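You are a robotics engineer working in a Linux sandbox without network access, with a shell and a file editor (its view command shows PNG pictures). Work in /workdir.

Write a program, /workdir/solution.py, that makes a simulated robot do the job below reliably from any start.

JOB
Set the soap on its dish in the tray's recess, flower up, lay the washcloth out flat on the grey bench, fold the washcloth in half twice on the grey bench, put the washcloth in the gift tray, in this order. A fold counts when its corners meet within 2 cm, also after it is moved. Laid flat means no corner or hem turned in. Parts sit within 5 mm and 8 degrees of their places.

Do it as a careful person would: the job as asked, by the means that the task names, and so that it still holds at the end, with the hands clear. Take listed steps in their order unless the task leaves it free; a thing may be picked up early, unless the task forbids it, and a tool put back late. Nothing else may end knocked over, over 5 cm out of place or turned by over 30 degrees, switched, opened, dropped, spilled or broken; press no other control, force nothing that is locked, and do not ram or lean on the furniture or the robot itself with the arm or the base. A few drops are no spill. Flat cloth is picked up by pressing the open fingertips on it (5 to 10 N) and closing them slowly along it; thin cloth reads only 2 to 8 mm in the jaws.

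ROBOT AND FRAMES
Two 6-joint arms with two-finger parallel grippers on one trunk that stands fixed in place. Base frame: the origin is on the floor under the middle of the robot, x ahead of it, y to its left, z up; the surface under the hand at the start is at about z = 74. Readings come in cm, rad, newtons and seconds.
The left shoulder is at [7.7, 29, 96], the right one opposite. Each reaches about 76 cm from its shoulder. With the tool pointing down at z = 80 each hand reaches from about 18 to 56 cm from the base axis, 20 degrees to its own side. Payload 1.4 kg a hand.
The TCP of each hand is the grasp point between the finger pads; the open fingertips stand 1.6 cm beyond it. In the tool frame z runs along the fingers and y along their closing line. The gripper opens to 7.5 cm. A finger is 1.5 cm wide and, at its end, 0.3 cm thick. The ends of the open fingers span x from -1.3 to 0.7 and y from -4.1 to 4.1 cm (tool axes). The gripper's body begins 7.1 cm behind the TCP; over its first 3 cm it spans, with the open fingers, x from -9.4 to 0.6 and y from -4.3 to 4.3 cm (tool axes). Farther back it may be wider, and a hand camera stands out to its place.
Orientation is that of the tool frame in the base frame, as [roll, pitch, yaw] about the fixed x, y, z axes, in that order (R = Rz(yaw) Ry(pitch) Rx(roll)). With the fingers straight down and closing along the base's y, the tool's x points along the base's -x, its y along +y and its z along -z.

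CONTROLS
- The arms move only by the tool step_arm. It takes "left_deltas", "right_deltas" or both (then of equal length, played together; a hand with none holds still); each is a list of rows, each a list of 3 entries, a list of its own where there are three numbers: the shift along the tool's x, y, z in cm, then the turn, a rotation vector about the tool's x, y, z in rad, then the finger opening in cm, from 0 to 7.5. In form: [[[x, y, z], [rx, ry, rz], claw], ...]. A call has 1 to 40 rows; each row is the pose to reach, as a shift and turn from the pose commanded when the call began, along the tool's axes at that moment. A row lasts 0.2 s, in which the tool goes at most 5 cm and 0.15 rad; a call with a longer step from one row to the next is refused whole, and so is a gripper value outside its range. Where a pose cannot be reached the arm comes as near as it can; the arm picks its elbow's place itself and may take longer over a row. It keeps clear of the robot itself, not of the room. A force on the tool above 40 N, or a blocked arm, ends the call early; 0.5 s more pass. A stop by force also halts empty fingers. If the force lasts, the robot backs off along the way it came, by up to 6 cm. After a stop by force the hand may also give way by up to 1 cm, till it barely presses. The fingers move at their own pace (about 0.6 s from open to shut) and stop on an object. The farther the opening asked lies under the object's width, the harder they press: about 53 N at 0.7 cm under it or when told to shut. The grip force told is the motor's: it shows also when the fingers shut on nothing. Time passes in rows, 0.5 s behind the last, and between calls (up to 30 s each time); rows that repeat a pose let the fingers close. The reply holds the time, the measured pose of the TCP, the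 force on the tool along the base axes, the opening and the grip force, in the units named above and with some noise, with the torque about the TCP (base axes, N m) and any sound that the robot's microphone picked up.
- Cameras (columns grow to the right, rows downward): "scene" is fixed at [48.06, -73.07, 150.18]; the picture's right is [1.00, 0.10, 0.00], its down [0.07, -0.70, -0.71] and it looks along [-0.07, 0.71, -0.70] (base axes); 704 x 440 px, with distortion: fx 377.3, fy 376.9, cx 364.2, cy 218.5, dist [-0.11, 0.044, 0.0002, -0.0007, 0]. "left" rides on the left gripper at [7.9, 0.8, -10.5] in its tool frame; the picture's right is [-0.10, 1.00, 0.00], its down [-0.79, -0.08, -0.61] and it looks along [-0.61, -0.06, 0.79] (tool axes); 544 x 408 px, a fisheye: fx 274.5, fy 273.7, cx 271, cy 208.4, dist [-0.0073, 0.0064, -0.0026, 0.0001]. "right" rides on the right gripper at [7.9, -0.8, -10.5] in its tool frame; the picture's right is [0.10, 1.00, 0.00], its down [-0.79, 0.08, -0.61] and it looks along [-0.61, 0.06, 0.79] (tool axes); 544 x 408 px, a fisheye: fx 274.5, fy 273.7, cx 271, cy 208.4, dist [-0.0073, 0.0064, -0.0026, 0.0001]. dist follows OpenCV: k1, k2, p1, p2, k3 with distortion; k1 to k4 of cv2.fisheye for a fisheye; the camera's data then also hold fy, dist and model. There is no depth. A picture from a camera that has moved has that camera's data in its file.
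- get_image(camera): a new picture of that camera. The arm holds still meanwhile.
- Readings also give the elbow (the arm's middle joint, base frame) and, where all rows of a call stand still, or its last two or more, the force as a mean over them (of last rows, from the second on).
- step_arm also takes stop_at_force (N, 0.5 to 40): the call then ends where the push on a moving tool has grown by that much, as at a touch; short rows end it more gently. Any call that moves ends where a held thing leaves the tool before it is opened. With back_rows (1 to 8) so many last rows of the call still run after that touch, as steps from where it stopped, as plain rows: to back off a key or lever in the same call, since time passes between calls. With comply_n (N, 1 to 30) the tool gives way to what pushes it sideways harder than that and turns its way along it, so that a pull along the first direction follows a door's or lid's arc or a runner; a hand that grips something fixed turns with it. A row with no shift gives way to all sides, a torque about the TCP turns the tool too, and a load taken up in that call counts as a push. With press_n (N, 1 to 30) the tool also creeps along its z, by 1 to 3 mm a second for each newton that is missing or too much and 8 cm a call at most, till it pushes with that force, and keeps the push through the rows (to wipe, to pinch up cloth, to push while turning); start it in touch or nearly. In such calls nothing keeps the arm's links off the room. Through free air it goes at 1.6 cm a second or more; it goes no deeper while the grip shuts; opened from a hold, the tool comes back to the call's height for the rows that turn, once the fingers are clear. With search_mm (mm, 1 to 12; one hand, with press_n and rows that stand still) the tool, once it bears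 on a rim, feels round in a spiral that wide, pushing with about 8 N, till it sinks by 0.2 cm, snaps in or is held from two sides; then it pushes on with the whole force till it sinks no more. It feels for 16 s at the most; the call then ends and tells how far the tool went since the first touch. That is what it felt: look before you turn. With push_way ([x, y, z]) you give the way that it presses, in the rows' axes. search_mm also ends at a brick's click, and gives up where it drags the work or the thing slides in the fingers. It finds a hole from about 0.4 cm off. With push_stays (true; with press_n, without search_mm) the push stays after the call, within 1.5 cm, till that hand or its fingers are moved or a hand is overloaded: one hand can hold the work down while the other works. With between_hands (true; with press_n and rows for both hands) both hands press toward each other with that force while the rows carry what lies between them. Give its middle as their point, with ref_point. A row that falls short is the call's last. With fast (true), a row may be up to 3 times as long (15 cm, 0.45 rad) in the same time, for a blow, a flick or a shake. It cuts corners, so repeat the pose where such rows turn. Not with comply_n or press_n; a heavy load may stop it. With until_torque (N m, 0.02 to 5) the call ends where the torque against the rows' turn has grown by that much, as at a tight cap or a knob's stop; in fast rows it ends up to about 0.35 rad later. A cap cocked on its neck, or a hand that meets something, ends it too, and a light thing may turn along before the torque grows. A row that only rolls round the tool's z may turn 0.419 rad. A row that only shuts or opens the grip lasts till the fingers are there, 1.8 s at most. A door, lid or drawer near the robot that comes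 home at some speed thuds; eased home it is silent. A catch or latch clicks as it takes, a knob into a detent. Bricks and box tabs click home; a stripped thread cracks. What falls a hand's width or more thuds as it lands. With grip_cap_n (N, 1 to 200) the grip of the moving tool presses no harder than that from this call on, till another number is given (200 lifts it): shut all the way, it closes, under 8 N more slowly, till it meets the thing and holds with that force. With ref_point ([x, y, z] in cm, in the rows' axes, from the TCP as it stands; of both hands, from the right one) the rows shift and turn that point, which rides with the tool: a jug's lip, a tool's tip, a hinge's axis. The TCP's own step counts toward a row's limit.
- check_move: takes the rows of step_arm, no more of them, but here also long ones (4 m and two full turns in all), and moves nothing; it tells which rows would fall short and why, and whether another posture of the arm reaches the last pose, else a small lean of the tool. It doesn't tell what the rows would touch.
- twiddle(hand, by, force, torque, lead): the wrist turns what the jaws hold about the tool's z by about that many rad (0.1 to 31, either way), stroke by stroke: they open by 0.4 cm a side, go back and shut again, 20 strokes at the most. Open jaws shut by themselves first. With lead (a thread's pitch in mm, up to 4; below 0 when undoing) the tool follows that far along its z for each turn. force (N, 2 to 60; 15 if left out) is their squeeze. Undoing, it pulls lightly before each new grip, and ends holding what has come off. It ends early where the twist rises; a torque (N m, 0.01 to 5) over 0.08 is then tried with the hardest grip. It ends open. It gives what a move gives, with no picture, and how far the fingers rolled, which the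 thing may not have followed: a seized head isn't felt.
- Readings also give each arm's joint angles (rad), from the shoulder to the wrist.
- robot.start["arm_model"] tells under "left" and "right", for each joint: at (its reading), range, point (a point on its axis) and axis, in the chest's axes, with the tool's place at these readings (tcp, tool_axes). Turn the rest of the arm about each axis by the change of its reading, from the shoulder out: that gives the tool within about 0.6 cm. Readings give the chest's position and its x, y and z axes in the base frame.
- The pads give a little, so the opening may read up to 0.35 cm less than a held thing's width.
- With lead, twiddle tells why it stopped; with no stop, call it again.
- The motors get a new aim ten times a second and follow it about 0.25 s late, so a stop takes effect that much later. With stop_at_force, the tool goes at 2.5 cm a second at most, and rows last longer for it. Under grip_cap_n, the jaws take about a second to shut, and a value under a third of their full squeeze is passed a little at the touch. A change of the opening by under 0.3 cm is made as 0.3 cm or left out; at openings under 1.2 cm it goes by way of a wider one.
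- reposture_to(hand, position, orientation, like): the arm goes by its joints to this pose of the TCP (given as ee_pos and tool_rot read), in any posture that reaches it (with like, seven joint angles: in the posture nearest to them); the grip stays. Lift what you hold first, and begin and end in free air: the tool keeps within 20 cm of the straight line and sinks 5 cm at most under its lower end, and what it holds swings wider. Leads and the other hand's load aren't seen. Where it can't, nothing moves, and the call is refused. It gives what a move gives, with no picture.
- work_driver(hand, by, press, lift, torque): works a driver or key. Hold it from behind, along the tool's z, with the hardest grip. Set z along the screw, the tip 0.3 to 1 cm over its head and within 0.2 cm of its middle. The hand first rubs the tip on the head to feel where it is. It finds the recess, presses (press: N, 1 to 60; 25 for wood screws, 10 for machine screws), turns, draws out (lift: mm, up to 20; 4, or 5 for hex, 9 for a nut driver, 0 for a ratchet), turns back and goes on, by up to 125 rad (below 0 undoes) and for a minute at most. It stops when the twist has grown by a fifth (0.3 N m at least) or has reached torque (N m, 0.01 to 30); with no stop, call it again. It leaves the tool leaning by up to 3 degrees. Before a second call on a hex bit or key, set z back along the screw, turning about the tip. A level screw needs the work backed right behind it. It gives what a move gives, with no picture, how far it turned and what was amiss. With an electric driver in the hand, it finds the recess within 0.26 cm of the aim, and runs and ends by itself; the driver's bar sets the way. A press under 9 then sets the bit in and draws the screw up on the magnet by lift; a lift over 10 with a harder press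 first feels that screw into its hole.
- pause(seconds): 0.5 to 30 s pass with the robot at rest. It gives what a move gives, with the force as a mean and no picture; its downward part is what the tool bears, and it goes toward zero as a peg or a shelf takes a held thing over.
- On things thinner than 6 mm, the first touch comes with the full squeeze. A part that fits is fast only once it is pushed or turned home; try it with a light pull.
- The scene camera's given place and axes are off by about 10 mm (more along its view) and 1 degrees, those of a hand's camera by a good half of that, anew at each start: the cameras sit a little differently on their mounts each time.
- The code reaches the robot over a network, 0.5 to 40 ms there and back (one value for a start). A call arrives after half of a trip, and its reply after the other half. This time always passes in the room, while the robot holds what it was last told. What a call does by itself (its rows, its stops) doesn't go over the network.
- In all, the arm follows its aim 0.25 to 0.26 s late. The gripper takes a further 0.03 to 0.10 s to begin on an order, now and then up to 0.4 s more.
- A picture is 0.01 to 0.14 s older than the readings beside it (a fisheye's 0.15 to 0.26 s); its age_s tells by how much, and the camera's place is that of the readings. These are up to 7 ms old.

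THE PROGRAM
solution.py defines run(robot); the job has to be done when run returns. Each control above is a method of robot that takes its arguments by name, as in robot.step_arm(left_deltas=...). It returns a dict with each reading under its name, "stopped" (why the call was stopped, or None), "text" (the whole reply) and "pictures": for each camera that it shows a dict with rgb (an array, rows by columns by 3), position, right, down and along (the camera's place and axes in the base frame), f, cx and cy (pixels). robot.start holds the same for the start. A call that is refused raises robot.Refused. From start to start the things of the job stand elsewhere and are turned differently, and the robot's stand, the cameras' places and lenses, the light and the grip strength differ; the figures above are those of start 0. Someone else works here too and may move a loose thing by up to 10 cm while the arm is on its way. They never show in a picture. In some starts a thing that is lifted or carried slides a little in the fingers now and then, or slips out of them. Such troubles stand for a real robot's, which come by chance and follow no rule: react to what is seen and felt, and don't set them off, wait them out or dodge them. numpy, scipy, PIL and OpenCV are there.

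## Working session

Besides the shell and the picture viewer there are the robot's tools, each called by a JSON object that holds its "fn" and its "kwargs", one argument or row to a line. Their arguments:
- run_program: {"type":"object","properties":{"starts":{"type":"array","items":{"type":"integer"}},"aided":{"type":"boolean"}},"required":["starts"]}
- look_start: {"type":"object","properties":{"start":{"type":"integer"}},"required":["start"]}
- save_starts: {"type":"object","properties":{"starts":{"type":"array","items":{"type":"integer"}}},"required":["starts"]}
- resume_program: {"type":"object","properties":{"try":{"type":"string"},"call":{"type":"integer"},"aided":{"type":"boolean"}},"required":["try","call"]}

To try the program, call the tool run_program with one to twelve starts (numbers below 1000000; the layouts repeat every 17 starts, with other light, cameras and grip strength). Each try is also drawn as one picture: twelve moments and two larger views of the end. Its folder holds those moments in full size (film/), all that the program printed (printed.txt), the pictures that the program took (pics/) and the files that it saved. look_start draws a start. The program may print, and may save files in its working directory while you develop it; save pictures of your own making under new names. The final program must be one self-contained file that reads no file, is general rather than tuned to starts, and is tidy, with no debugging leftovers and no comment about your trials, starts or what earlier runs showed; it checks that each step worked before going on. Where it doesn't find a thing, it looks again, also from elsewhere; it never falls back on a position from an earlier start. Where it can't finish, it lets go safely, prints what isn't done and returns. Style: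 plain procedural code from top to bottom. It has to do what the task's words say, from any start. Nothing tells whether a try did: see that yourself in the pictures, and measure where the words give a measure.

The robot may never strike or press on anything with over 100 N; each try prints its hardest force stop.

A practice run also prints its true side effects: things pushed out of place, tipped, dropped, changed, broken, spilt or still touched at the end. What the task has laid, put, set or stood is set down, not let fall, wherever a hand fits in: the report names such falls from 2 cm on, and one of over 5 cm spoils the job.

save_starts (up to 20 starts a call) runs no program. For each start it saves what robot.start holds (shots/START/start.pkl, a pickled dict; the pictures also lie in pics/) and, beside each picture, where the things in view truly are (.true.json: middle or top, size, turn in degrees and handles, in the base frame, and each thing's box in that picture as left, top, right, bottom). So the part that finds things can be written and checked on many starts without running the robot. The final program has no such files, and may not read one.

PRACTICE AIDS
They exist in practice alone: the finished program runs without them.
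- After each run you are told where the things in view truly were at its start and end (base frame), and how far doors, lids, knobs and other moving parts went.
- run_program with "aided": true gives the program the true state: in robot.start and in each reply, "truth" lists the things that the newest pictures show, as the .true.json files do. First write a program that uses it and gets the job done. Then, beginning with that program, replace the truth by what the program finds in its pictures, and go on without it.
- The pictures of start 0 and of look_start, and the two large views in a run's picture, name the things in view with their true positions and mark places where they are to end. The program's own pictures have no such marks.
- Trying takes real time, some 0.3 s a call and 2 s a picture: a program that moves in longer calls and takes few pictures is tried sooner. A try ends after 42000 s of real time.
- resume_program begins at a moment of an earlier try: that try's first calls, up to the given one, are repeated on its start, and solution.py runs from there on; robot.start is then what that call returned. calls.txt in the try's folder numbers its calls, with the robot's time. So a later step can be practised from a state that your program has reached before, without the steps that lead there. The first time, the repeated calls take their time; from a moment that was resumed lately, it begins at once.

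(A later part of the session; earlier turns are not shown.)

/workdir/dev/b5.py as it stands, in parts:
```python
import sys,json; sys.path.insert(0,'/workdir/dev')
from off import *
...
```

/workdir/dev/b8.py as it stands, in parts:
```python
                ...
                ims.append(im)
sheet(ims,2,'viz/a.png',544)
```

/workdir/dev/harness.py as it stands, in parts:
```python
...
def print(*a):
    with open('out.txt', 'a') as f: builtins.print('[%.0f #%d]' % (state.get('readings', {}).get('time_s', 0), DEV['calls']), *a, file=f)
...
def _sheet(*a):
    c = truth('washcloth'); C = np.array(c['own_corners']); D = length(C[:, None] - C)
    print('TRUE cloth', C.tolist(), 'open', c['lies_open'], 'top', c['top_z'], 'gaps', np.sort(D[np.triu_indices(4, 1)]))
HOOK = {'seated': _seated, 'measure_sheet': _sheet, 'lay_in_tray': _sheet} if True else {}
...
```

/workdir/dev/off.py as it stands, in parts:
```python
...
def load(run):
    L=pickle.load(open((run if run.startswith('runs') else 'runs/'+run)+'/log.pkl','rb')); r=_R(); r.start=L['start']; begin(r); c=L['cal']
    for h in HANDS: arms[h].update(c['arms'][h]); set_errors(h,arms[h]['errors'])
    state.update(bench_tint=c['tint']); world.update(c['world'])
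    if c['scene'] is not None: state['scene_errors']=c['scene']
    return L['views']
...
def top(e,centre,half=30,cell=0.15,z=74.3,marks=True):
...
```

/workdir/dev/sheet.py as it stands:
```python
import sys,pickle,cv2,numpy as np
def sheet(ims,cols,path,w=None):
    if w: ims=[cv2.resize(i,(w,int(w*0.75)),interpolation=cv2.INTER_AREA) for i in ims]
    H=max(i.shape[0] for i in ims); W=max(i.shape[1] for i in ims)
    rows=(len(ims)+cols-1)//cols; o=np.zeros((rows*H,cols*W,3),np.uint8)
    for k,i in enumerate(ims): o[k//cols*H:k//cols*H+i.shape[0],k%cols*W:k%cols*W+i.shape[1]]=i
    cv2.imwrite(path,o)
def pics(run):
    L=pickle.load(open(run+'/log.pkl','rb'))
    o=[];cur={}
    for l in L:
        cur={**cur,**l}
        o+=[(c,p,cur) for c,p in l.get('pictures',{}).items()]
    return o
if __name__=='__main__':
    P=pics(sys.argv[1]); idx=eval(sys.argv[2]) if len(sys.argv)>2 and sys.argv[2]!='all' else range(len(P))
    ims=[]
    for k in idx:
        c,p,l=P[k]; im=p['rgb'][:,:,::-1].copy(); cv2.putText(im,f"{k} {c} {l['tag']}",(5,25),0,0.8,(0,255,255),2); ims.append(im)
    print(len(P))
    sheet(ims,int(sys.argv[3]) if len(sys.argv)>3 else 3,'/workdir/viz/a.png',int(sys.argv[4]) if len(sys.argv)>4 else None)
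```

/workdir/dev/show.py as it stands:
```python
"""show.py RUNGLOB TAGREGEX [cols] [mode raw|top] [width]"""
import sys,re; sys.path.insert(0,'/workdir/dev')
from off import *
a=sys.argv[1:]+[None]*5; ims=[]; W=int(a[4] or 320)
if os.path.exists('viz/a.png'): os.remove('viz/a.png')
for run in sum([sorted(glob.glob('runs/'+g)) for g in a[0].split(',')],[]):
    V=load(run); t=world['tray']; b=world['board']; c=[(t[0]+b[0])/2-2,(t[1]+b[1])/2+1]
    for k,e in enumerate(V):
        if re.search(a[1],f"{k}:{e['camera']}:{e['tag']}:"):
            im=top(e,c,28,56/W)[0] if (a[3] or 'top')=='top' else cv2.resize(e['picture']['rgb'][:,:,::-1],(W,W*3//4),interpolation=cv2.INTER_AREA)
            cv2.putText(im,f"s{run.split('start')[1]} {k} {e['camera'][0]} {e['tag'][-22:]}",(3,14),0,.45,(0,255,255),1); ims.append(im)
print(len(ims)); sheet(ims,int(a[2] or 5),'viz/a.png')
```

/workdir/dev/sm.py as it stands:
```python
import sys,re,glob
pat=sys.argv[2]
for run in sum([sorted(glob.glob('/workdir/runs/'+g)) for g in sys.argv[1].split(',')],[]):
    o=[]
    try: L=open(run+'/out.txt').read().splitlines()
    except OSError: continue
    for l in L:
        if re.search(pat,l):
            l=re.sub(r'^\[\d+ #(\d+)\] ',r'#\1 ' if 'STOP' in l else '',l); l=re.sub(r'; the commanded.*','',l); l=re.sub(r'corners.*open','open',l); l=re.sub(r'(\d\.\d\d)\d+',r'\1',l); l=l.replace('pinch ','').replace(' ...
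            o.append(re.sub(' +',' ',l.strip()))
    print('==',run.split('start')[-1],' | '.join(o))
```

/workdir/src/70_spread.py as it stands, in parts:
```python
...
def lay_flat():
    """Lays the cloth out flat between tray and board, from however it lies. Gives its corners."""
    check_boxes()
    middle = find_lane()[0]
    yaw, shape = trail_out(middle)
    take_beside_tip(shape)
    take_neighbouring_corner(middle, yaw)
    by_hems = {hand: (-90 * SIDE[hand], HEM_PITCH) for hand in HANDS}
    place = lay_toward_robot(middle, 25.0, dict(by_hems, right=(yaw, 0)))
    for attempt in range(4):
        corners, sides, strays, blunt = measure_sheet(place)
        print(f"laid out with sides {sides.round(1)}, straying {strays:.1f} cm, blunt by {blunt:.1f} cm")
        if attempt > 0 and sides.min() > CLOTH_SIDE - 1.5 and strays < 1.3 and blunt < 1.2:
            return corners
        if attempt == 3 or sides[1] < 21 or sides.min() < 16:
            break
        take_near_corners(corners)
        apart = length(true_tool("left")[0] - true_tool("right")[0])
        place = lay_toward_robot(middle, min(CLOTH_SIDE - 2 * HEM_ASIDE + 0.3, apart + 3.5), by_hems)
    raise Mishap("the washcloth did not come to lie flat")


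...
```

{"fn": "run_program", "kwargs": {
  "starts": [0,2,3,4,5,6,7,8,9,10,11,12],
  "aided": true
}}

```text
start 0: the program ran to its end; ended at 584 s after 322 calls; force stops 0; side effects: none; picture: runs/015_start0/film.png
truly, at the start (base frame, cm): wooden gift tray middle [55.9, -31.4, 75.7], turned 173.0 degrees; soap dish middle [54.0, 34.5, 76.1], turned -3.0 degrees; round soap middle [48.8, 8.3, 75.2], turned -11.0 degrees; washcloth middle [52.7, -4.7, 76.4], its own corners [[55.6, 1.1, 74.3], [46.8, -4.0, 74.3], [49.0, -19.6, 75.3], [58.9, 1.4, 74.3]], 31% lying open; grey bench top [73.5, -3.5, 74.0], turned -90.0 degrees; gift tray top [60.1, -31.9, 74.6], turned 173.0 degrees; dish board middle [53.7, 29.5, 74.4], turned -93.0 degrees
truly, at the end (base frame, cm): wooden gift tray middle [55.9, -31.5, 75.7], turned 173.0 degrees; soap dish middle [45.8, -30.2, 78.0], turned -7.0 degrees; round soap middle [45.7, -30.2, 79.9], turned 6.0 degrees; washcloth middle [46.9, -3.6, 75.4], its own corners [[51.6, -7.9, 74.3], [42.7, 6.7, 74.3], [48.4, -0.9, 75.8], [44.3, -20.5, 78.8]], 46% lying open; grey bench top [73.5, -3.5, 74.0], turned -90.0 degrees; gift tray top [60.1, -32.0, 74.6], turned 173.0 degrees; dish board middle [53.7, 29.5, 74.4], turned -93.0 degrees

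start 2: the program ran to its end; ended at 38 s after 22 calls; force stops 0; side effects: none; picture: runs/015_start2/film.png
truly, at the start (base frame, cm): wooden gift tray middle [38.8, -30.9, 75.7], turned -178.0 degrees; soap dish middle [24.8, 25.7, 75.2], turned 171.0 degrees; round soap middle [33.9, 10.5, 75.2], turned 24.0 degrees; washcloth middle [37.7, -4.8, 76.4], its own corners [[40.6, 1.1, 74.3], [31.8, -4.0, 74.3], [34.0, -20.1, 74.3], [43.7, 1.4, 74.3]], 31% lying open; grey bench top [58.5, -3.5, 74.0], turned -90.0 degrees; gift tray top [43.0, -30.7, 74.6], turned -178.0 degrees; dish board middle [37.6, 27.9, 74.4], turned -90.0 degrees
truly, at the end (base frame, cm): wooden gift tray middle [38.8, -30.9, 75.7], turned -178.0 degrees; soap dish middle [19.8, 34.0, 75.2], turned 171.0 degrees; round soap middle [33.9, 10.5, 75.2], turned 24.0 degrees; washcloth middle [39.8, -7.7, 76.2], its own corners [[41.6, -1.5, 74.3], [33.4, -7.2, 74.5], [34.0, -20.1, 74.3], [49.7, -0.4, 74.3]], 32% lying open; grey bench top [58.5, -3.5, 74.0], turned -90.0 degrees; gift tray top [43.0, -30.7, 74.6], turned -178.0 degrees; dish board middle [37.6, 27.9, 74.4], turned -90.0 degrees

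start 3: the program ran to its end; ended at 452 s after 260 calls; force stops 0; side effects: none; picture: runs/015_start3/film.png
truly, at the start (base frame, cm): wooden gift tray middle [47.1, -32.5, 75.7], turned 165.0 degrees; soap dish middle [45.6, 32.5, 76.1], turned -3.0 degrees; round soap middle [30.7, 21.0, 75.2], turned -85.0 degrees; washcloth middle [42.7, -4.7, 76.4], its own corners [[45.6, 1.1, 74.3], [36.8, -4.0, 74.3], [39.1, -19.0, 75.8], [48.8, 1.6, 74.3]], 31% lying open; grey bench top [63.5, -3.5, 74.0], turned -90.0 degrees; gift tray top [51.2, -33.6, 74.6], turned 165.0 degrees; dish board middle [45.3, 27.5, 74.4], turned -93.0 degrees
truly, at the end (base frame, cm): wooden gift tray middle [47.1, -32.5, 75.7], turned 165.0 degrees; soap dish middle [37.3, -29.6, 78.0], turned -15.0 degrees; round soap middle [37.2, -29.7, 79.9], turned -66.0 degrees; washcloth middle [41.1, 2.0, 74.9], its own corners [[28.3, -13.0, 74.3], [34.3, 8.2, 74.3], [53.1, 14.8, 74.6], [37.1, 14.3, 74.3]], 50% lying open; grey bench top [63.5, -3.5, 74.0], turned -90.0 degrees; gift tray top [51.2, -33.6, 74.6], turned 165.0 degrees; dish board middle [45.3, 27.5, 74.4], turned -93.0 degrees

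start 4: the program ran to its end; ended at 455 s after 267 calls; force stops 0; side effects: none; picture: runs/015_start4/film.png
truly, at the start (base frame, cm): wooden gift tray middle [47.8, -22.1, 75.7], turned 168.0 degrees; soap dish middle [34.8, 17.0, 75.2], turned 14.0 degrees; round soap middle [57.7, 13.0, 75.2], turned -32.0 degrees; washcloth middle [47.7, 5.2, 76.4], its own corners [[50.6, 11.1, 74.3], [41.8, 6.0, 74.3], [44.1, -10.1, 74.3], [53.6, 11.4, 74.3]], 31% lying open; grey bench top [68.5, 6.5, 74.0], turned -90.0 degrees; gift tray top [51.9, -23.0, 74.6], turned 168.0 degrees; dish board middle [49.6, 40.5, 74.4], turned -87.0 degrees
truly, at the end (base frame, cm): wooden gift tray middle [47.8, -22.1, 75.7], turned 168.0 degrees; soap dish middle [37.8, -19.8, 78.0], turned 168.0 degrees; round soap middle [37.7, -19.7, 79.9], turned -42.0 degrees; washcloth middle [37.3, -1.1, 75.9], its own corners [[33.9, 13.0, 74.9], [36.8, 7.1, 75.5], [40.0, -7.3, 79.5], [41.4, 4.7, 76.6]], 29% lying open; grey bench top [68.5, 6.5, 74.0], turned -90.0 degrees; gift tray top [51.9, -23.0, 74.6], turned 168.0 degrees; dish board middle [49.6, 40.5, 74.4], turned -87.0 degrees

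start 5: the program ran to its end; ended at 382 s after 239 calls; force stops 0; side effects: none; picture: runs/015_start5/film.png
truly, at the start (base frame, cm): wooden gift tray middle [47.5, -31.5, 75.7], turned 180.0 degrees; soap dish middle [33.9, 2.8, 75.2], turned -65.0 degrees; round soap middle [45.5, 14.5, 75.2], turned 127.0 degrees; washcloth middle [47.6, 0.2, 76.5], its own corners [[50.6, 6.0, 74.3], [41.8, 1.0, 74.3], [44.0, -15.2, 74.3], [53.5, 6.4, 74.3]], 31% lying open; grey bench top [68.5, 1.5, 74.0], turned -90.0 degrees; gift tray top [51.7, -31.5, 74.6], turned 180.0 degrees; dish board middle [43.2, 34.8, 74.4], turned -84.0 degrees
truly, at the end (base frame, cm): wooden gift tray middle [47.5, -31.5, 75.7], turned 180.0 degrees; soap dish middle [37.4, -31.5, 78.0], turned 0.0 degrees; round soap middle [37.3, -31.3, 79.9], turned 124.0 degrees; washcloth middle [51.8, -30.9, 75.9], its own corners [[56.8, -37.3, 77.2], [57.6, -37.8, 76.2], [57.4, -40.6, 74.9], [58.4, -38.6, 74.9]], 28% lying open; grey bench top [68.5, 1.5, 74.0], turned -90.0 degrees; gift tray top [51.7, -31.5, 74.6], turned 180.0 degrees; dish board middle [43.2, 34.8, 74.4], turned -84.0 degrees

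start 6: the program ran to its end; ended at 535 s after 282 calls; force stops 0; side effects: none; picture: runs/015_start6/film.png
truly, at the start (base frame, cm): wooden gift tray middle [57.9, -40.1, 75.7], turned -172.0 degrees; soap dish middle [40.2, 8.6, 75.2], turned -4.0 degrees; round soap middle [40.2, -2.3, 75.2], turned -119.0 degrees; washcloth middle [52.6, -14.8, 76.5], its own corners [[55.6, -9.0, 74.3], [46.8, -14.0, 74.3], [49.0, -30.2, 74.3], [58.5, -8.6, 74.3]], 31% lying open; grey bench top [73.5, -13.5, 74.0], turned -90.0 degrees; gift tray top [62.1, -39.6, 74.6], turned -172.0 degrees; dish board middle [55.6, 19.5, 74.4], turned -114.0 degrees
truly, at the end (base frame, cm): wooden gift tray middle [57.9, -40.2, 75.7], turned -172.0 degrees; soap dish middle [47.6, -41.4, 78.0], turned -172.0 degrees; round soap middle [47.7, -41.5, 79.9], turned -124.0 degrees; washcloth middle [44.1, -5.3, 75.0], its own corners [[38.4, 2.5, 75.3], [51.6, 8.7, 74.3], [31.9, 2.7, 74.3], [38.3, -25.0, 75.0]], 51% lying open; grey bench top [73.5, -13.5, 74.0], turned -90.0 degrees; gift tray top [62.1, -39.6, 74.6], turned -172.0 degrees; dish board middle [55.6, 19.5, 74.4], turned -114.0 degrees

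start 7: the program ran to its end; ended at 437 s after 277 calls; force stops 0; side effects: none; picture: runs/015_start7/film.png
truly, at the start (base frame, cm): wooden gift tray middle [42.2, -22.2, 75.7], turned 174.0 degrees; soap dish middle [26.8, 30.0, 75.2], turned 0.0 degrees; round soap middle [47.6, 16.7, 75.2], turned -77.0 degrees; washcloth middle [37.6, 5.2, 76.5], its own corners [[40.6, 11.1, 74.3], [31.8, 6.0, 74.3], [34.0, -10.2, 74.3], [43.5, 11.4, 74.3]], 31% lying open; grey bench top [58.5, 6.5, 74.0], turned -90.0 degrees; gift tray top [46.4, -22.6, 74.6], turned 174.0 degrees; dish board middle [40.7, 37.0, 74.4], turned -77.0 degrees
truly, at the end (base frame, cm): wooden gift tray middle [42.2, -22.2, 75.7], turned 174.0 degrees; soap dish middle [32.0, -21.0, 78.0], turned 174.0 degrees; round soap middle [32.0, -20.9, 79.9], turned -82.0 degrees; washcloth middle [46.7, -21.7, 76.1], its own corners [[52.1, -28.6, 77.3], [51.5, -29.0, 76.5], [51.2, -31.5, 75.3], [50.9, -30.6, 74.9]], 26% lying open; grey bench top [58.5, 6.5, 74.0], turned -90.0 degrees; gift tray top [46.4, -22.6, 74.6], turned 174.0 degrees; dish board middle [40.7, 37.0, 74.4], turned -77.0 degrees

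start 8: the program ran to its end; ended at 691 s after 396 calls; force stops 0; side effects: none; picture: runs/015_start8/film.png
truly, at the start (base frame, cm): wooden gift tray middle [53.7, -40.6, 75.7], turned -158.0 degrees; soap dish middle [63.4, -11.6, 75.2], turned -41.0 degrees; round soap middle [36.4, 17.1, 75.2], turned 96.0 degrees; washcloth middle [47.6, -14.8, 76.5], its own corners [[50.6, -9.0, 74.3], [41.8, -14.0, 74.3], [44.0, -30.2, 74.3], [53.5, -8.6, 74.3]], 31% lying open; grey bench top [68.5, -13.5, 74.0], turned -90.0 degrees; gift tray top [57.6, -39.1, 74.6], turned -158.0 degrees; dish board middle [50.9, 17.8, 74.4], turned -72.0 degrees
truly, at the end (base frame, cm): wooden gift tray middle [53.8, -40.9, 75.7], turned -158.0 degrees; soap dish middle [44.4, -44.9, 78.0], turned -159.0 degrees; round soap middle [44.3, -44.8, 79.9], turned 92.0 degrees; washcloth middle [56.7, -38.2, 76.0], its own corners [[65.4, -43.7, 74.9], [65.4, -42.5, 75.5], [65.3, -39.7, 75.9], [65.4, -39.7, 77.4]], 27% lying open; grey bench top [68.5, -13.5, 74.0], turned -90.0 degrees; gift tray top [57.7, -39.3, 74.6], turned -158.0 degrees; dish board middle [51.1, 19.8, 74.4], turned -72.0 degrees

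start 9: the program ran to its end; ended at 745 s after 455 calls; force stops 0; side effects: none; picture: runs/015_start9/film.png
truly, at the start (base frame, cm): wooden gift tray middle [42.6, -36.1, 75.7], turned 179.0 degrees; soap dish middle [43.1, 32.7, 76.1], turned 10.0 degrees; round soap middle [27.8, 26.9, 75.2], turned 105.0 degrees; washcloth middle [42.6, -4.8, 76.5], its own corners [[45.6, 1.1, 74.3], [36.8, -4.0, 74.3], [39.0, -20.2, 74.3], [48.5, 1.4, 74.3]], 31% lying open; grey bench top [63.5, -3.5, 74.0], turned -90.0 degrees; gift tray top [46.8, -36.1, 74.6], turned 179.0 degrees; dish board middle [44.0, 27.7, 74.4], turned -80.0 degrees
truly, at the end (base frame, cm): wooden gift tray middle [42.6, -35.9, 75.7], turned 179.0 degrees; soap dish middle [32.5, -35.6, 78.0], turned -1.0 degrees; round soap middle [32.5, -35.6, 79.9], turned 99.0 degrees; washcloth middle [47.2, -34.1, 76.1], its own corners [[53.2, -40.2, 76.2], [52.4, -40.0, 77.2], [52.8, -43.2, 74.9], [53.0, -42.6, 75.4]], 25% lying open; grey bench top [63.5, -3.5, 74.0], turned -90.0 degrees; gift tray top [46.8, -36.0, 74.6], turned 179.0 degrees; dish board middle [44.0, 27.7, 74.4], turned -80.0 degrees

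start 10: the program ran to its end; ended at 257 s after 152 calls; force stops 0; side effects: none; picture: runs/015_start10/film.png
truly, at the start (base frame, cm): wooden gift tray middle [42.6, -30.0, 75.7], turned 178.0 degrees; soap dish middle [46.1, 39.8, 76.1], turned -8.0 degrees; round soap middle [29.7, 14.3, 75.2], turned -60.0 degrees; washcloth middle [42.6, 0.2, 76.5], its own corners [[45.6, 6.1, 74.3], [36.8, 1.0, 74.3], [39.0, -15.2, 74.3], [48.5, 6.4, 74.3]], 31% lying open; grey bench top [63.5, 1.5, 74.0], turned -90.0 degrees; gift tray top [46.8, -30.2, 74.6], turned 178.0 degrees; dish board middle [45.4, 34.9, 74.4], turned -98.0 degrees
truly, at the end (base frame, cm): wooden gift tray middle [42.6, -30.0, 75.7], turned 178.0 degrees; soap dish middle [32.6, -29.5, 78.0], turned -2.0 degrees; round soap middle [29.7, 14.3, 75.2], turned -60.0 degrees; washcloth middle [42.6, 0.2, 76.5], its own corners [[45.6, 6.1, 74.3], [36.8, 1.0, 74.3], [39.0, -15.2, 74.3], [48.5, 6.4, 74.3]], 31% lying open; grey bench top [63.5, 1.5, 74.0], turned -90.0 degrees; gift tray top [46.8, -30.2, 74.6], turned 178.0 degrees; dish board middle [45.4, 34.9, 74.4], turned -98.0 degrees

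start 11: the program ran to its end; ended at 550 s after 378 calls; force stops 0; side effects: none; picture: runs/015_start11/film.png
truly, at the start (base frame, cm): wooden gift tray middle [47.2, -40.0, 75.7], turned -173.0 degrees; soap dish middle [44.2, 22.0, 76.1], turned -21.0 degrees; round soap middle [58.6, 6.1, 75.2], turned -20.0 degrees; washcloth middle [42.7, -14.8, 76.4], its own corners [[45.6, -8.9, 74.3], [36.8, -14.0, 74.3], [39.0, -30.1, 74.3], [48.7, -8.6, 74.3]], 31% lying open; grey bench top [63.5, -13.5, 74.0], turned -90.0 degrees; gift tray top [51.4, -39.5, 74.6], turned -173.0 degrees; dish board middle [42.4, 17.3, 74.4], turned -111.0 degrees
truly, at the end (base frame, cm): wooden gift tray middle [47.4, -40.1, 75.7], turned -173.0 degrees; soap dish middle [37.3, -41.3, 78.0], turned -173.0 degrees; round soap middle [37.2, -41.5, 79.9], turned -45.0 degrees; washcloth middle [51.4, -38.1, 76.0], its own corners [[56.7, -43.7, 77.8], [58.3, -43.8, 77.0], [59.0, -45.5, 75.5], [59.0, -45.7, 74.9]], 27% lying open; grey bench top [63.5, -13.5, 74.0], turned -90.0 degrees; gift tray top [51.6, -39.6, 74.6], turned -173.0 degrees; dish board middle [42.4, 17.3, 74.4], turned -111.0 degrees

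start 12: the program ran to its end; ended at 541 s after 339 calls; force stops 0; side effects: none; picture: runs/015_start12/film.png
truly, at the start (base frame, cm): wooden gift tray middle [52.8, -29.3, 75.7], turned 175.0 degrees; soap dish middle [41.0, 24.6, 75.2], turned 29.0 degrees; round soap middle [55.2, -9.3, 75.2], turned -111.0 degrees; washcloth middle [52.5, 0.2, 76.4], its own corners [[55.6, 6.0, 74.3], [46.8, 1.0, 74.3], [48.8, -15.3, 74.3], [61.9, 6.5, 74.4]], 32% lying open; grey bench top [73.5, 1.5, 74.0], turned -90.0 degrees; gift tray top [57.0, -29.7, 74.6], turned 175.0 degrees; dish board middle [55.6, 36.2, 74.4], turned -78.0 degrees
truly, at the end (base frame, cm): wooden gift tray middle [52.7, -29.3, 75.7], turned 175.0 degrees; soap dish middle [42.5, -28.4, 78.0], turned 175.0 degrees; round soap middle [42.4, -28.5, 79.9], turned -110.0 degrees; washcloth middle [45.4, -0.9, 75.3], its own corners [[38.2, -10.7, 79.4], [58.0, 3.9, 74.6], [40.7, 15.6, 74.5], [53.0, 2.8, 74.3]], 42% lying open; grey bench top [73.5, 1.5, 74.0], turned -90.0 degrees; gift tray top [56.9, -29.7, 74.6], turned 175.0 degrees; dish board middle [55.6, 36.2, 74.4], turned -78.0 degrees
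```

```bash
cd /workdir; python3 dev/sm.py '015*' 'TRUE (dish|soap)|ODD|STOP|Error|starting over|stopped|done' | cut -c1-900
```

```text
== 0 TRUE dish True [0.17, 0.06] 76.8 tilt 0 | TRUE soap True [0.07, 0.05] 78.7 tilt 0 | #189 STOPPED trail_out>take_a_corner>row 2 (right hand): the held thing left the tool | #204 STOPPED trail_out>take_a_corner>row 2 (right hand): the held thing left the tool | #219 STOPPED trail_out>take_a_corner>row 2 (right hand): the held thing left the tool | starting over with the washcloth: the washcloth would not hang from a corner | starting over with the washcloth: no corner of the washcloth could be taken | stopped: the washcloth would not come out right | not done: washcloth laid flat, folded twice and in the tray
== 10 TRUE dish True [0.34, 0.15] 76.8 tilt 0 | stopped: the soap would not sit in its place | not done: soap on the dish; washcloth laid flat, folded twice and in the tray
== 11 TRUE dish False [0.04, -0.25] 76.8 tilt 4 | TRUE dish True [0.18, 0.04] 76.8 tilt 0 | TRUE soap False [-0.03, -0.04] 78.7 tilt 0 | TRUE soap False [0.14, -0.26] 78.7 tilt 0 | TRUE soap False [0.17, -0.06] 78.7 tilt 0 | TRUE soap False [0.19, -0.67] 78.6 tilt 8 | TRUE soap True [0.06, -0.15] 78.7 tilt 0 | all done
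== 12 TRUE dish True [0.21, 0.02] 76.8 tilt 0 | TRUE soap True [0.02, -0.1] 78.7 tilt 0 | ODD lay_flat>take_neighbouring_corner>take_edge left hand out of reach, approached as far as the arm can: row 4 (row 4: the arm would meet the other arm; short by 2.4 cm and 0.03 rad) | ODD take_neighbouring_corner>take_edge>scoop left hand out of reach, approached as far as the arm can: row 1 (row 1: the arm would meet the other arm; short by 1.9 cm and 0.01 rad) | ODD lay_flat>take_neighbouring_corner>take_edge left hand out of reach, approached as far as the arm can: row 1 (row 1: the arm would meet the other arm; short by 0.8 cm and 0.01 rad) | ODD lay_flat>take_neighbouring_corner>take_edge left hand out of reach, approached as far as the arm can: row 3 (row 3: the arm would meet the other arm; short by 3.1 cm and 0.03 rad) | ODD take_neighbouring_corner>take_edge>scoop left hand out of reach, 
== 2 ODD draw_nearer left hand out of reach, approached as far as the arm can: row 13 (row 13: the arm would meet the robot's body; short by 0.2 cm and 0.0 rad) | ODD draw_nearer left hand out of reach, approached as far as the arm can: row 1 (row 1: the arm would meet the robot's body; short by 0.7 cm and 0.0 rad) | ODD find_thing left hand out of reach, approached as far as the arm can: row 1 (row 1: the arm would meet the robot's body; short by 1.5 cm and 0.0 rad) | ODD find_thing left hand out of reach, approached as far as the arm can: row 1 (row 1: the arm would meet the robot's body; short by 1.5 cm and 0.0 rad) | stopped: the dish is out of reach | ODD left hand out of reach, approached as far as the arm can: row 1 (row 1: the arm would meet the robot's body; short by 1.4 cm and 0.0 rad) | not done: dish in the recess; soap on the dish; washcloth laid flat, folded twice and in th
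== 3 TRUE dish True [0.13, 0.26] 76.8 tilt 0 | TRUE soap True [0.06, 0.14] 78.7 tilt 0 | #187 STOPPED trail_out>take_a_corner>row 2 (right hand): the held thing left the tool | starting over with the washcloth: the washcloth would not hang from a corner | ODD lay_flat>lay_toward_robot right hand out of reach, approached as far as the arm can: row 3 (row 3: the arm would meet the other arm; short by 1.0 cm and 0.0 rad) | starting over with the washcloth: the washcloth slipped from the fingers | stopped: the washcloth would not come out right | not done: washcloth laid flat, folded twice and in the tray
== 4 TRUE dish True [0.07, 0.27] 76.8 tilt 0 | TRUE soap True [-0.03, 0.25] 78.7 tilt 0 | starting over with the washcloth: no corner of the washcloth could be taken | starting over with the washcloth: the washcloth would not hang from a corner | stopped: the washcloth would not come out right | not done: washcloth laid flat, folded twice and in the tray
== 5 #15 STOPPED set_into_tray row 6 (right hand): the held thing left the tool | TRUE dish True [0.25, 0.0] 76.8 tilt 0 | TRUE soap True [0.15, 0.2] 78.7 tilt 0 | all done
== 6 TRUE dish False [0.11, -0.28] 76.8 tilt 4 | TRUE dish True [-0.02, 0.25] 76.8 tilt 0 | TRUE soap True [0.07, 0.13] 78.7 tilt 0 | #171 STOPPED trail_out>take_a_corner>row 2 (right hand): the held thing left the tool | #211 STOPPED lay_flat>trail_out row 19 (right hand): the held thing left the tool | starting over with the washcloth: the washcloth slipped from the fingers | #226 STOPPED trail_out>take_a_corner>row 2 (right hand): the held thing left the tool | starting over with the washcloth: the washcloth did not come to lie flat | stopped: the washcloth would not come out right | not done: washcloth laid flat, folded twice and in the tray
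== 7 #13 STOPPED row 5 (left hand): the held thing left the tool | TRUE dish True [0.08, 0.13] 76.8 tilt 0 | #79 STOPPED row 4 (left hand): the held thing left the tool | TRUE soap True [0.07, 0.23] 78.7 tilt 0 | all done
== 8 TRUE dish True [0.14, -0.19] 76.8 tilt 0 | TRUE soap True [0.08, -0.06] 78.7 tilt 0 | starting over with the washcloth: the second fold is not true | all done
== 9 #17 STOPPED row 6 (left hand): the held thing left the tool | #53 STOPPED set_into_tray row 5 (right hand): the held thing left the tool | TRUE dish True [0.25, 0.12] 76.8 tilt 0 | TRUE soap True [0.25, 0.12] 78.7 tilt 0 | starting over with the washcloth: the folded washcloth does not lie neatly in the tray | starting over with the washcloth: the folded washcloth does not lie neatly in the tray | stopped: the washcloth would not come out right | not done: washcloth laid flat, folded twice and in the tray
```

```bash
cd /workdir; for s in 5 7 8 9 11; do echo "== $s"; grep -E 'laid|folded|TRUE cloth|trails|next corner' runs/015_start$s/out.txt | sed 's/ with sides//; s/straying //; s/blunt by//; s/TRUE cloth/   T/' | cut -c1-230; done
```

```text
== 5
[171 #118] the cloth trails 36.4 cm
[193 #130] the next corner makes 94 degrees, 26.0 cm from the held one
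[226 #149]    T [[61.5, 15.4, 74.3], [32.2, 14.1, 74.3], [33.0, -14.8, 74.5], [58.6, -11.5, 74.3]] open 0.98 top 75.7 gaps [25.8 27.1 28.9 29.3 36.8 41.5]
[226 #149] laid out [29.5 28.8 26.8 29.5], 2.7 cm,  0.4 cm
[274 #175]    T [[61.6, 15.3, 74.4], [32.0, 14.5, 74.3], [32.4, -14.7, 74.3], [61.9, -14.6, 74.3]] open 1.0 top 75.0 gaps [29.2 29.5 29.6 29.9 41.7 41.9]
[274 #175] laid out [30.  29.5 29.6 29.9], 0.6 cm,  0.5 cm
[315 #201]    T [[50.8, 15.4, 74.4], [51.0, 14.1, 76.0], [50.9, -15.2, 75.8], [51.4, -14.4, 74.3]] open 0.52 top 76.4 gaps [ 1.8  2.1 28.6 29.3 29.8 30.6]
[315 #201] folded once [14.9 30.1 14.8 31.1], 0.7 cm,  1.2 cm
[345 #220]    T [[52.8, -3.4, 76.5], [53.4, -4.1, 75.7], [53.6, -5.4, 75.0], [53.9, -4.5, 74.3]] open 0.27 top 79.7 gaps [1.2 1.2 1.5 1.5 2.6 2.7]
[345 #220] folded twice [16.4 15.6 14.8 16. ], 0.6 cm,  0.9 cm
[378 #237] laid in [15.7 16.8 13.4 17.1], 0.4 cm,  0.6 cm
[378 #237]    T [[56.8, -37.3, 77.2], [57.6, -37.8, 76.2], [57.4, -40.6, 74.9], [58.4, -38.6, 74.9]] open 0.28 top 80.5 gaps [1.4 1.7 2.2 3.1 3.1 4.1]
== 7
[220 #152] the cloth trails 33.9 cm
[244 #164] the next corner makes 96 degrees, 24.2 cm from the held one
[278 #183]    T [[56.5, 22.6, 74.3], [27.2, 21.5, 74.4], [28.2, -6.6, 76.1], [56.8, -7.3, 74.3]] open 0.98 top 76.1 gaps [28.2 28.7 29.3 29.9 40.7 41.3]
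[278 #183] laid out [29.5 28.1 27.7 30. ], 0.7 cm,  0.6 cm
[326 #209]    T [[56.6, 21.7, 74.3], [27.0, 21.4, 74.5], [27.0, -7.2, 74.9], [55.9, -8.1, 74.3]] open 0.99 top 75.1 gaps [28.6 28.9 29.6 29.8 41.3 41.4]
[326 #209] laid out [29.8 28.9 29.  30.1], 0.7 cm,  0.5 cm
[369 #237]    T [[51.4, 22.4, 74.3], [51.1, 20.7, 75.6], [51.1, -7.6, 75.5], [51.2, -7.4, 74.3]] open 0.51 top 76.1 gaps [ 1.2  2.2 28.1 28.3 29.8 30. ]
[369 #237] folded once [14.8 30.2 15.1 30.2], 0.4 cm,  0.5 cm
[399 #257]    T [[51.7, -4.5, 76.9], [51.5, -5.2, 75.9], [51.6, -6.9, 75.3], [51.7, -6.6, 74.3]] open 0.28 top 77.7 gaps [1.  1.2 1.8 2.1 2.9 3.3]
[399 #257] folded twice [16.1 16.  15.1 15.9], 0.4 cm,  0.7 cm
[433 #275] laid in [16.2 12.2 14.7 16.3], 2.8 cm,  0.8 cm
[433 #275]    T [[52.1, -28.6, 77.3], [51.5, -29.0, 76.5], [51.2, -31.5, 75.3], [50.9, -30.6, 74.9]] open 0.26 top 78.9 gaps [1.  1.1 2.3 2.8 3.3 3.6]
== 8
[152 #92] the cloth trails 35.5 cm
[173 #103] the next corner makes 90 degrees, 25.7 cm from the held one
[207 #122]    T [[62.1, 4.5, 74.3], [32.8, 3.9, 74.3], [33.3, -24.3, 76.2], [62.0, -25.3, 74.3]] open 0.97 top 76.2 gaps [28.3 28.8 29.3 29.8 40.8 41.3]
[207 #122] laid out [29.4 27.9 28.3 30.1], 0.7 cm,  0.4 cm
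[254 #148]    T [[60.9, 4.1, 74.3], [31.5, 3.5, 74.5], [32.0, -24.8, 76.3], [60.5, -25.8, 74.3]] open 0.97 top 76.3 gaps [28.4 28.6 29.4 29.9 40.9 41.2]
[254 #148] laid out [29.3 28.1 28.1 29.9], 0.8 cm,  0.4 cm
[297 #175]    T [[52.6, 3.4, 74.3], [54.0, 0.7, 75.4], [51.9, -27.2, 74.8], [51.5, -26.4, 74.3]] open 0.51 top 76.7 gaps [ 1.   3.2 27.2 28.  29.8 30.6]
[297 #175] folded once [12.8 29.6 15.2 30.5], 2.1 cm,  0.9 cm
[326 #195]    T [[56.7, -12.7, 76.6], [57.9, -12.5, 74.4], [54.5, -15.6, 74.7], [54.3, -14.4, 74.3]] open 0.29 top 77.5 gaps [1.3 2.5 3.7 4.1 4.1 4.6]
[326 #195] folded twice [15.9 14.3 17.3 13.4], 2.5 cm,  0.8 cm
[364 #216] the cloth trails 23.6 cm
[416 #239] the cloth trails 31.7 cm
[465 #262] the cloth trails 33.6 cm
[486 #274] the next corner makes 96 degrees, 22.5 cm from the held one
[520 #294]    T [[61.3, -25.7, 74.3], [32.2, -24.9, 75.0], [32.8, 3.7, 75.2], [62.0, 4.0, 74.4]] open 0.99 top 75.2 gaps [28.6 29.1 29.2 29.7 41.  41.5]
[520 #294] laid out [29.4 29.  29.3 30.3], 0.6 cm,  0.5 cm
[567 #319]    T [[61.5, -25.3, 74.3], [31.9, -24.6, 74.4], [32.7, 4.5, 74.8], [62.1, 4.4, 74.4]] open 1.0 top 74.9 gaps [29.1 29.4 29.6 29.7 41.4 41.9]
[567 #319] laid out [29.6 29.7 29.8 30.2], 0.5 cm,  0.5 cm
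[609 #346]    T [[50.4, -25.6, 74.3], [49.3, -26.2, 75.4], [52.1, 2.6, 75.1], [52.0, 3.9, 74.4]] open 0.52 top 76.2 gaps [ 1.5  1.7 28.3 28.9 29.5 30.2]
[609 #346] folded once [14.7 30.1 14.8 30.8], 0.5 cm,  0.7 cm
[653 #376]    T [[53.8, -13.1, 74.3], [52.8, -13.8, 75.1], [54.0, -11.6, 75.6], [53.5, -11.1, 77.1]] open 0.28 top 78.3 gaps [1.5 1.7 2.  2.6 3.4 3.5]
[653 #376] folded twice [16.1 15.5 14.4 16.5], 0.9 cm,  0.7 cm
[686 #394] laid in [16.9 16.3 15.3 12.8], 2.4 cm,  0.7 cm
[686 #394]    T [[65.4, -43.7, 74.9], [65.4, -42.5, 75.5], [65.3, -39.7, 75.9], [65.4, -39.7, 77.4]] open 0.27 top 79.1 gaps [1.3 1.5 2.8 3.4 4.1 4.7]
== 9
[222 #158] the cloth trails 35.1 cm
[243 #170] the next corner makes 97 degrees, 25.3 cm from the held one
[276 #189]    T [[51.9, 8.7, 74.3], [28.2, 10.0, 74.6], [28.1, -19.0, 74.7], [53.8, -16.9, 74.3]] open 0.87 top 76.9 gaps [23.7 25.7 25.8 29.  36.5 37.1]
[276 #189] laid out [29.9 29.3 27.2 22.6], 2.8 cm,  0.6 cm
[325 #215]    T [[56.8, 10.1, 74.3], [27.3, 9.3, 74.4], [27.3, -19.4, 74.4], [56.6, -19.7, 74.3]] open 1.0 top 75.0 gaps [28.7 29.3 29.5 29.8 41.2 41.7]
[325 #215] laid out [29.9 29.3 29.3 29.9], 0.6 cm,  0.6 cm
[367 #243]    T [[51.6, 9.8, 74.3], [51.8, 8.0, 75.5], [49.9, -21.1, 76.0], [51.1, -20.0, 74.3]] open 0.52 top 76.3 gaps [ 2.2  2.4 28.  29.2 29.8 31. ]
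[367 #243] folded once [14.7 30.3 14.6 31.3], 0.7 cm,  1.0 cm
[398 #263]    T [[55.5, -3.7, 77.0], [56.3, -4.5, 75.7], [55.9, -6.0, 74.9], [56.7, -4.7, 74.3]] open 0.27 top 78.0 gaps [1.5 1.6 1.7 1.7 3.1 3.1]
[398 #263] folded twice [16.4 15.5 14.8 16.1], 0.6 cm,  0.9 cm
[437 #282] laid in [16.1 16.9 11.6 14.7], 2.4 cm,  0.7 cm
[437 #282] starting over with the washcloth: the folded washcloth does not lie neatly in the tray
[479 #305] the cloth trails 15.1 cm
[527 #328] the cloth trails 34.5 cm
[550 #341] the next corner makes 94 degrees, 26.6 cm from the held one
[583 #360]    T [[27.1, 9.3, 74.3], [54.9, 8.3, 74.3], [57.5, -18.6, 74.4], [28.6, -19.5, 74.3]] open 0.98 top 75.4 gaps [27.  27.8 28.8 28.9 38.3 41.3]
[583 #360] laid out [30.  28.9 29.3 27.6], 1.9 cm,  0.3 cm
[631 #386]    T [[27.1, 9.7, 74.3], [56.8, 10.1, 74.3], [56.9, -19.8, 74.4], [27.3, -19.6, 74.3]] open 1.0 top 74.7 gaps [29.3 29.6 29.7 29.9 41.9 41.9]
[631 #386] laid out [29.9 29.8 29.7 29.9], 0.6 cm,  0.5 cm
[674 #414]    T [[51.8, 8.0, 75.6], [51.3, 9.8, 74.3], [51.3, -19.9, 74.4], [49.8, -21.1, 75.7]] open 0.53 top 76.8 gaps [ 2.3  2.3 27.9 29.2 29.7 31. ]
[674 #414] folded once [15.  30.4 14.6 31.3], 1.0 cm,  1.5 cm
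[705 #434]    T [[53.3, -4.4, 75.8], [52.4, -3.9, 77.2], [54.4, -5.3, 74.4], [53.1, -6.5, 75.4]] open 0.28 top 78.8 gaps [1.7 2.  2.  2.1 3.2 3.7]
[705 #434] folded twice [15.9 16.1 14.6 16.4], 0.5 cm,  0.8 cm
[740 #452] laid in [16.2 17.  10.2 15.8], 2.2 cm,  0.6 cm
[740 #452] starting over with the washcloth: the folded washcloth does not lie neatly in the tray
[745 #455] not done: washcloth laid flat, folded twice and in the tray
== 11
[332 #254] the cloth trails 33.9 cm
[356 #266] the next corner makes 95 degrees, 25.6 cm from the held one
[390 #286]    T [[57.0, 3.9, 74.3], [27.7, 2.5, 74.3], [28.6, -26.4, 74.7], [57.8, -25.8, 74.3]] open 0.99 top 75.0 gaps [28.9 29.2 29.3 29.7 41.3 41.5]
[390 #286] laid out [29.5 28.7 29.1 29.9], 0.7 cm,  0.5 cm
[437 #311]    T [[56.1, 4.0, 74.3], [26.7, 2.9, 74.4], [27.4, -26.3, 74.4], [56.7, -25.8, 74.3]] open 0.99 top 75.0 gaps [29.2 29.3 29.4 29.8 41.5 41.7]
[437 #311] laid out [29.5 29.3 29.5 30. ], 0.6 cm,  0.5 cm
[480 #339]    T [[51.7, 3.4, 74.3], [52.6, 1.8, 75.6], [50.7, -27.5, 75.9], [51.7, -26.3, 74.3]] open 0.52 top 76.6 gaps [ 2.2  2.2 28.1 29.4 29.7 31. ]
[480 #339] folded once [14.8 29.8 14.7 31.1], 1.1 cm,  1.5 cm
[511 #359]    T [[54.1, -13.6, 76.8], [55.8, -14.2, 75.9], [56.1, -16.3, 75.4], [56.7, -15.0, 74.3]] open 0.29 top 78.2 gaps [1.8 2.  2.  2.2 3.6 3.9]
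[511 #359] folded twice [15.7 16.3 14.6 16.1], 0.4 cm,  0.6 cm
[545 #376] laid in [16.1 17.  13.5 14.9], 1.3 cm,  0.6 cm
[545 #376]    T [[56.7, -43.7, 77.8], [58.3, -43.8, 77.0], [59.0, -45.5, 75.5], [59.0, -45.7, 74.9]] open 0.27 top 78.8 gaps [0.6 1.8 2.4 2.9 3.7 4.2]
```

```bash
cd /workdir; cat > dev/crop.py <<'E'
"""crop.py RUNGLOBS TAGREGEX cols size half : raw picture crops centred on the true cloth"""
import sys,re; sys.path.insert(0,'/workdir/dev')
from off import *
a=sys.argv[1:]+[None]*5; ims=[]; W=int(a[3] or 300); half=float(a[4] or 14)
if os.path.exists('viz/a.png'): os.remove('viz/a.png')
for run in sum([sorted(glob.glob('runs/'+g)) for g in a[0].split(',')],[]):
    V=load(run)
    for k,e in enumerate(V):
        if re.search(a[1],f"{k}:{e['camera']}:{e['tag']}:"):
            c=e['truth']['washcloth']; im=top(e,c['centre'][:2],half,2*half/W,z=75.0)[0][:W,:W]
            cv2.putText(im,f"s{run.split('start')[1]} {k} {e['camera'][0]} {e['tag'][-26:]}",(3,14),0,.45,(0,255,255),1); ims.append(im)
print(len(ims)); sheet(ims,int(a[2] or 5),'viz/a.png')
E
python3 dev/crop.py '015_start5,015_start7,015_start11' '(fold_in_half>measure|fold_again>measure|right:lay_in_tray:)' 5 300 17
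```

```text
15
```

View /workdir/viz/a.png

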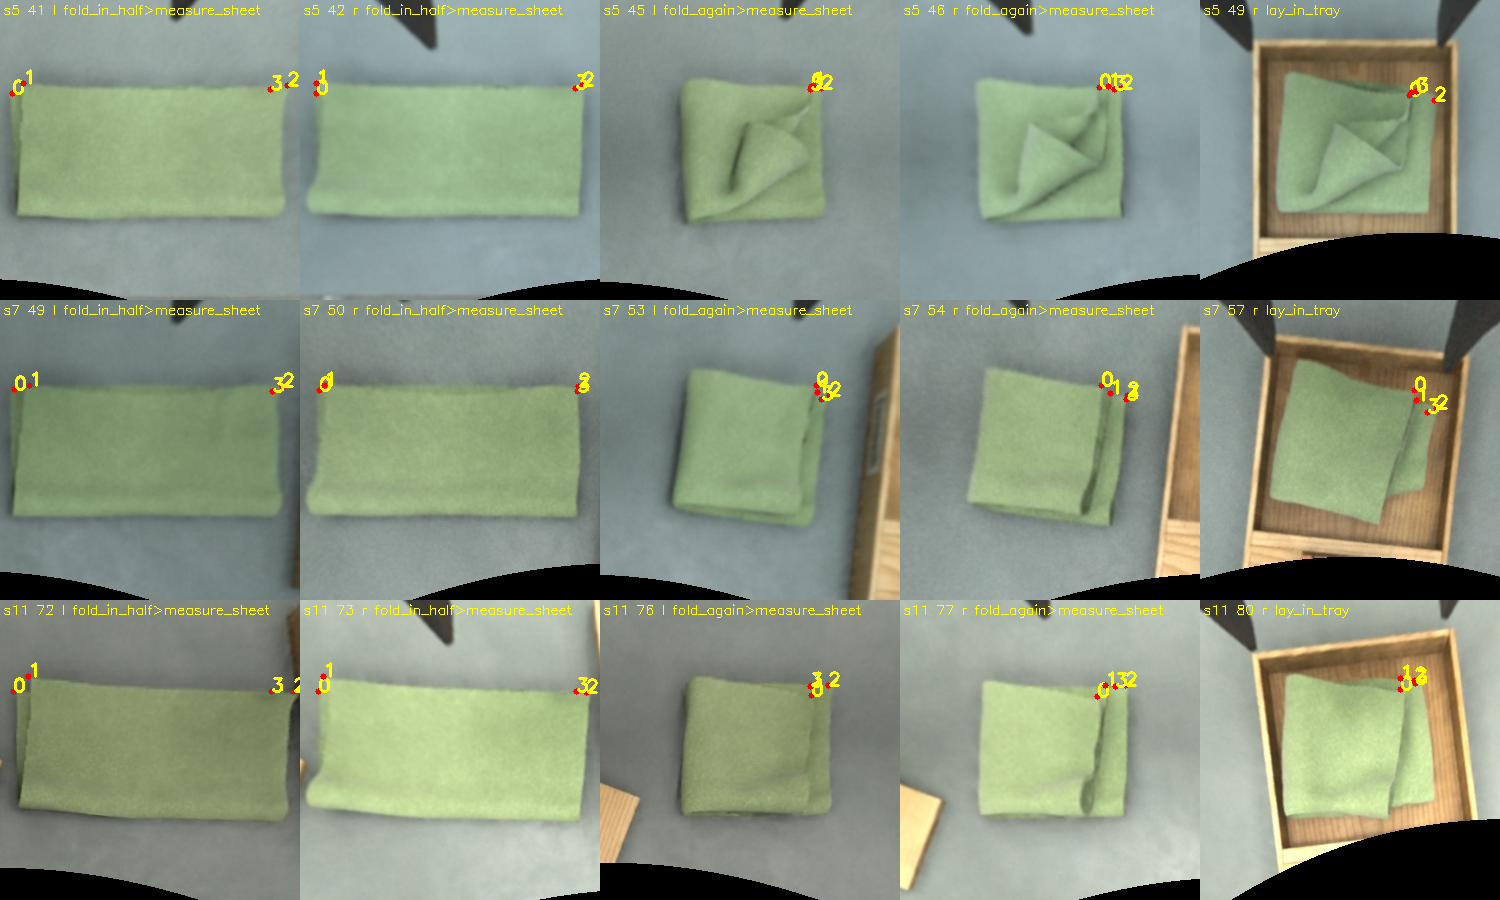

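```bash
cd /workdir; python3 dev/show.py '015_start5,015_start7,015_start11' '(fold_again>take_edge|fold_again>sight|lay_in_tray>take_edge)' 3 raw 500
```

```text
9
```

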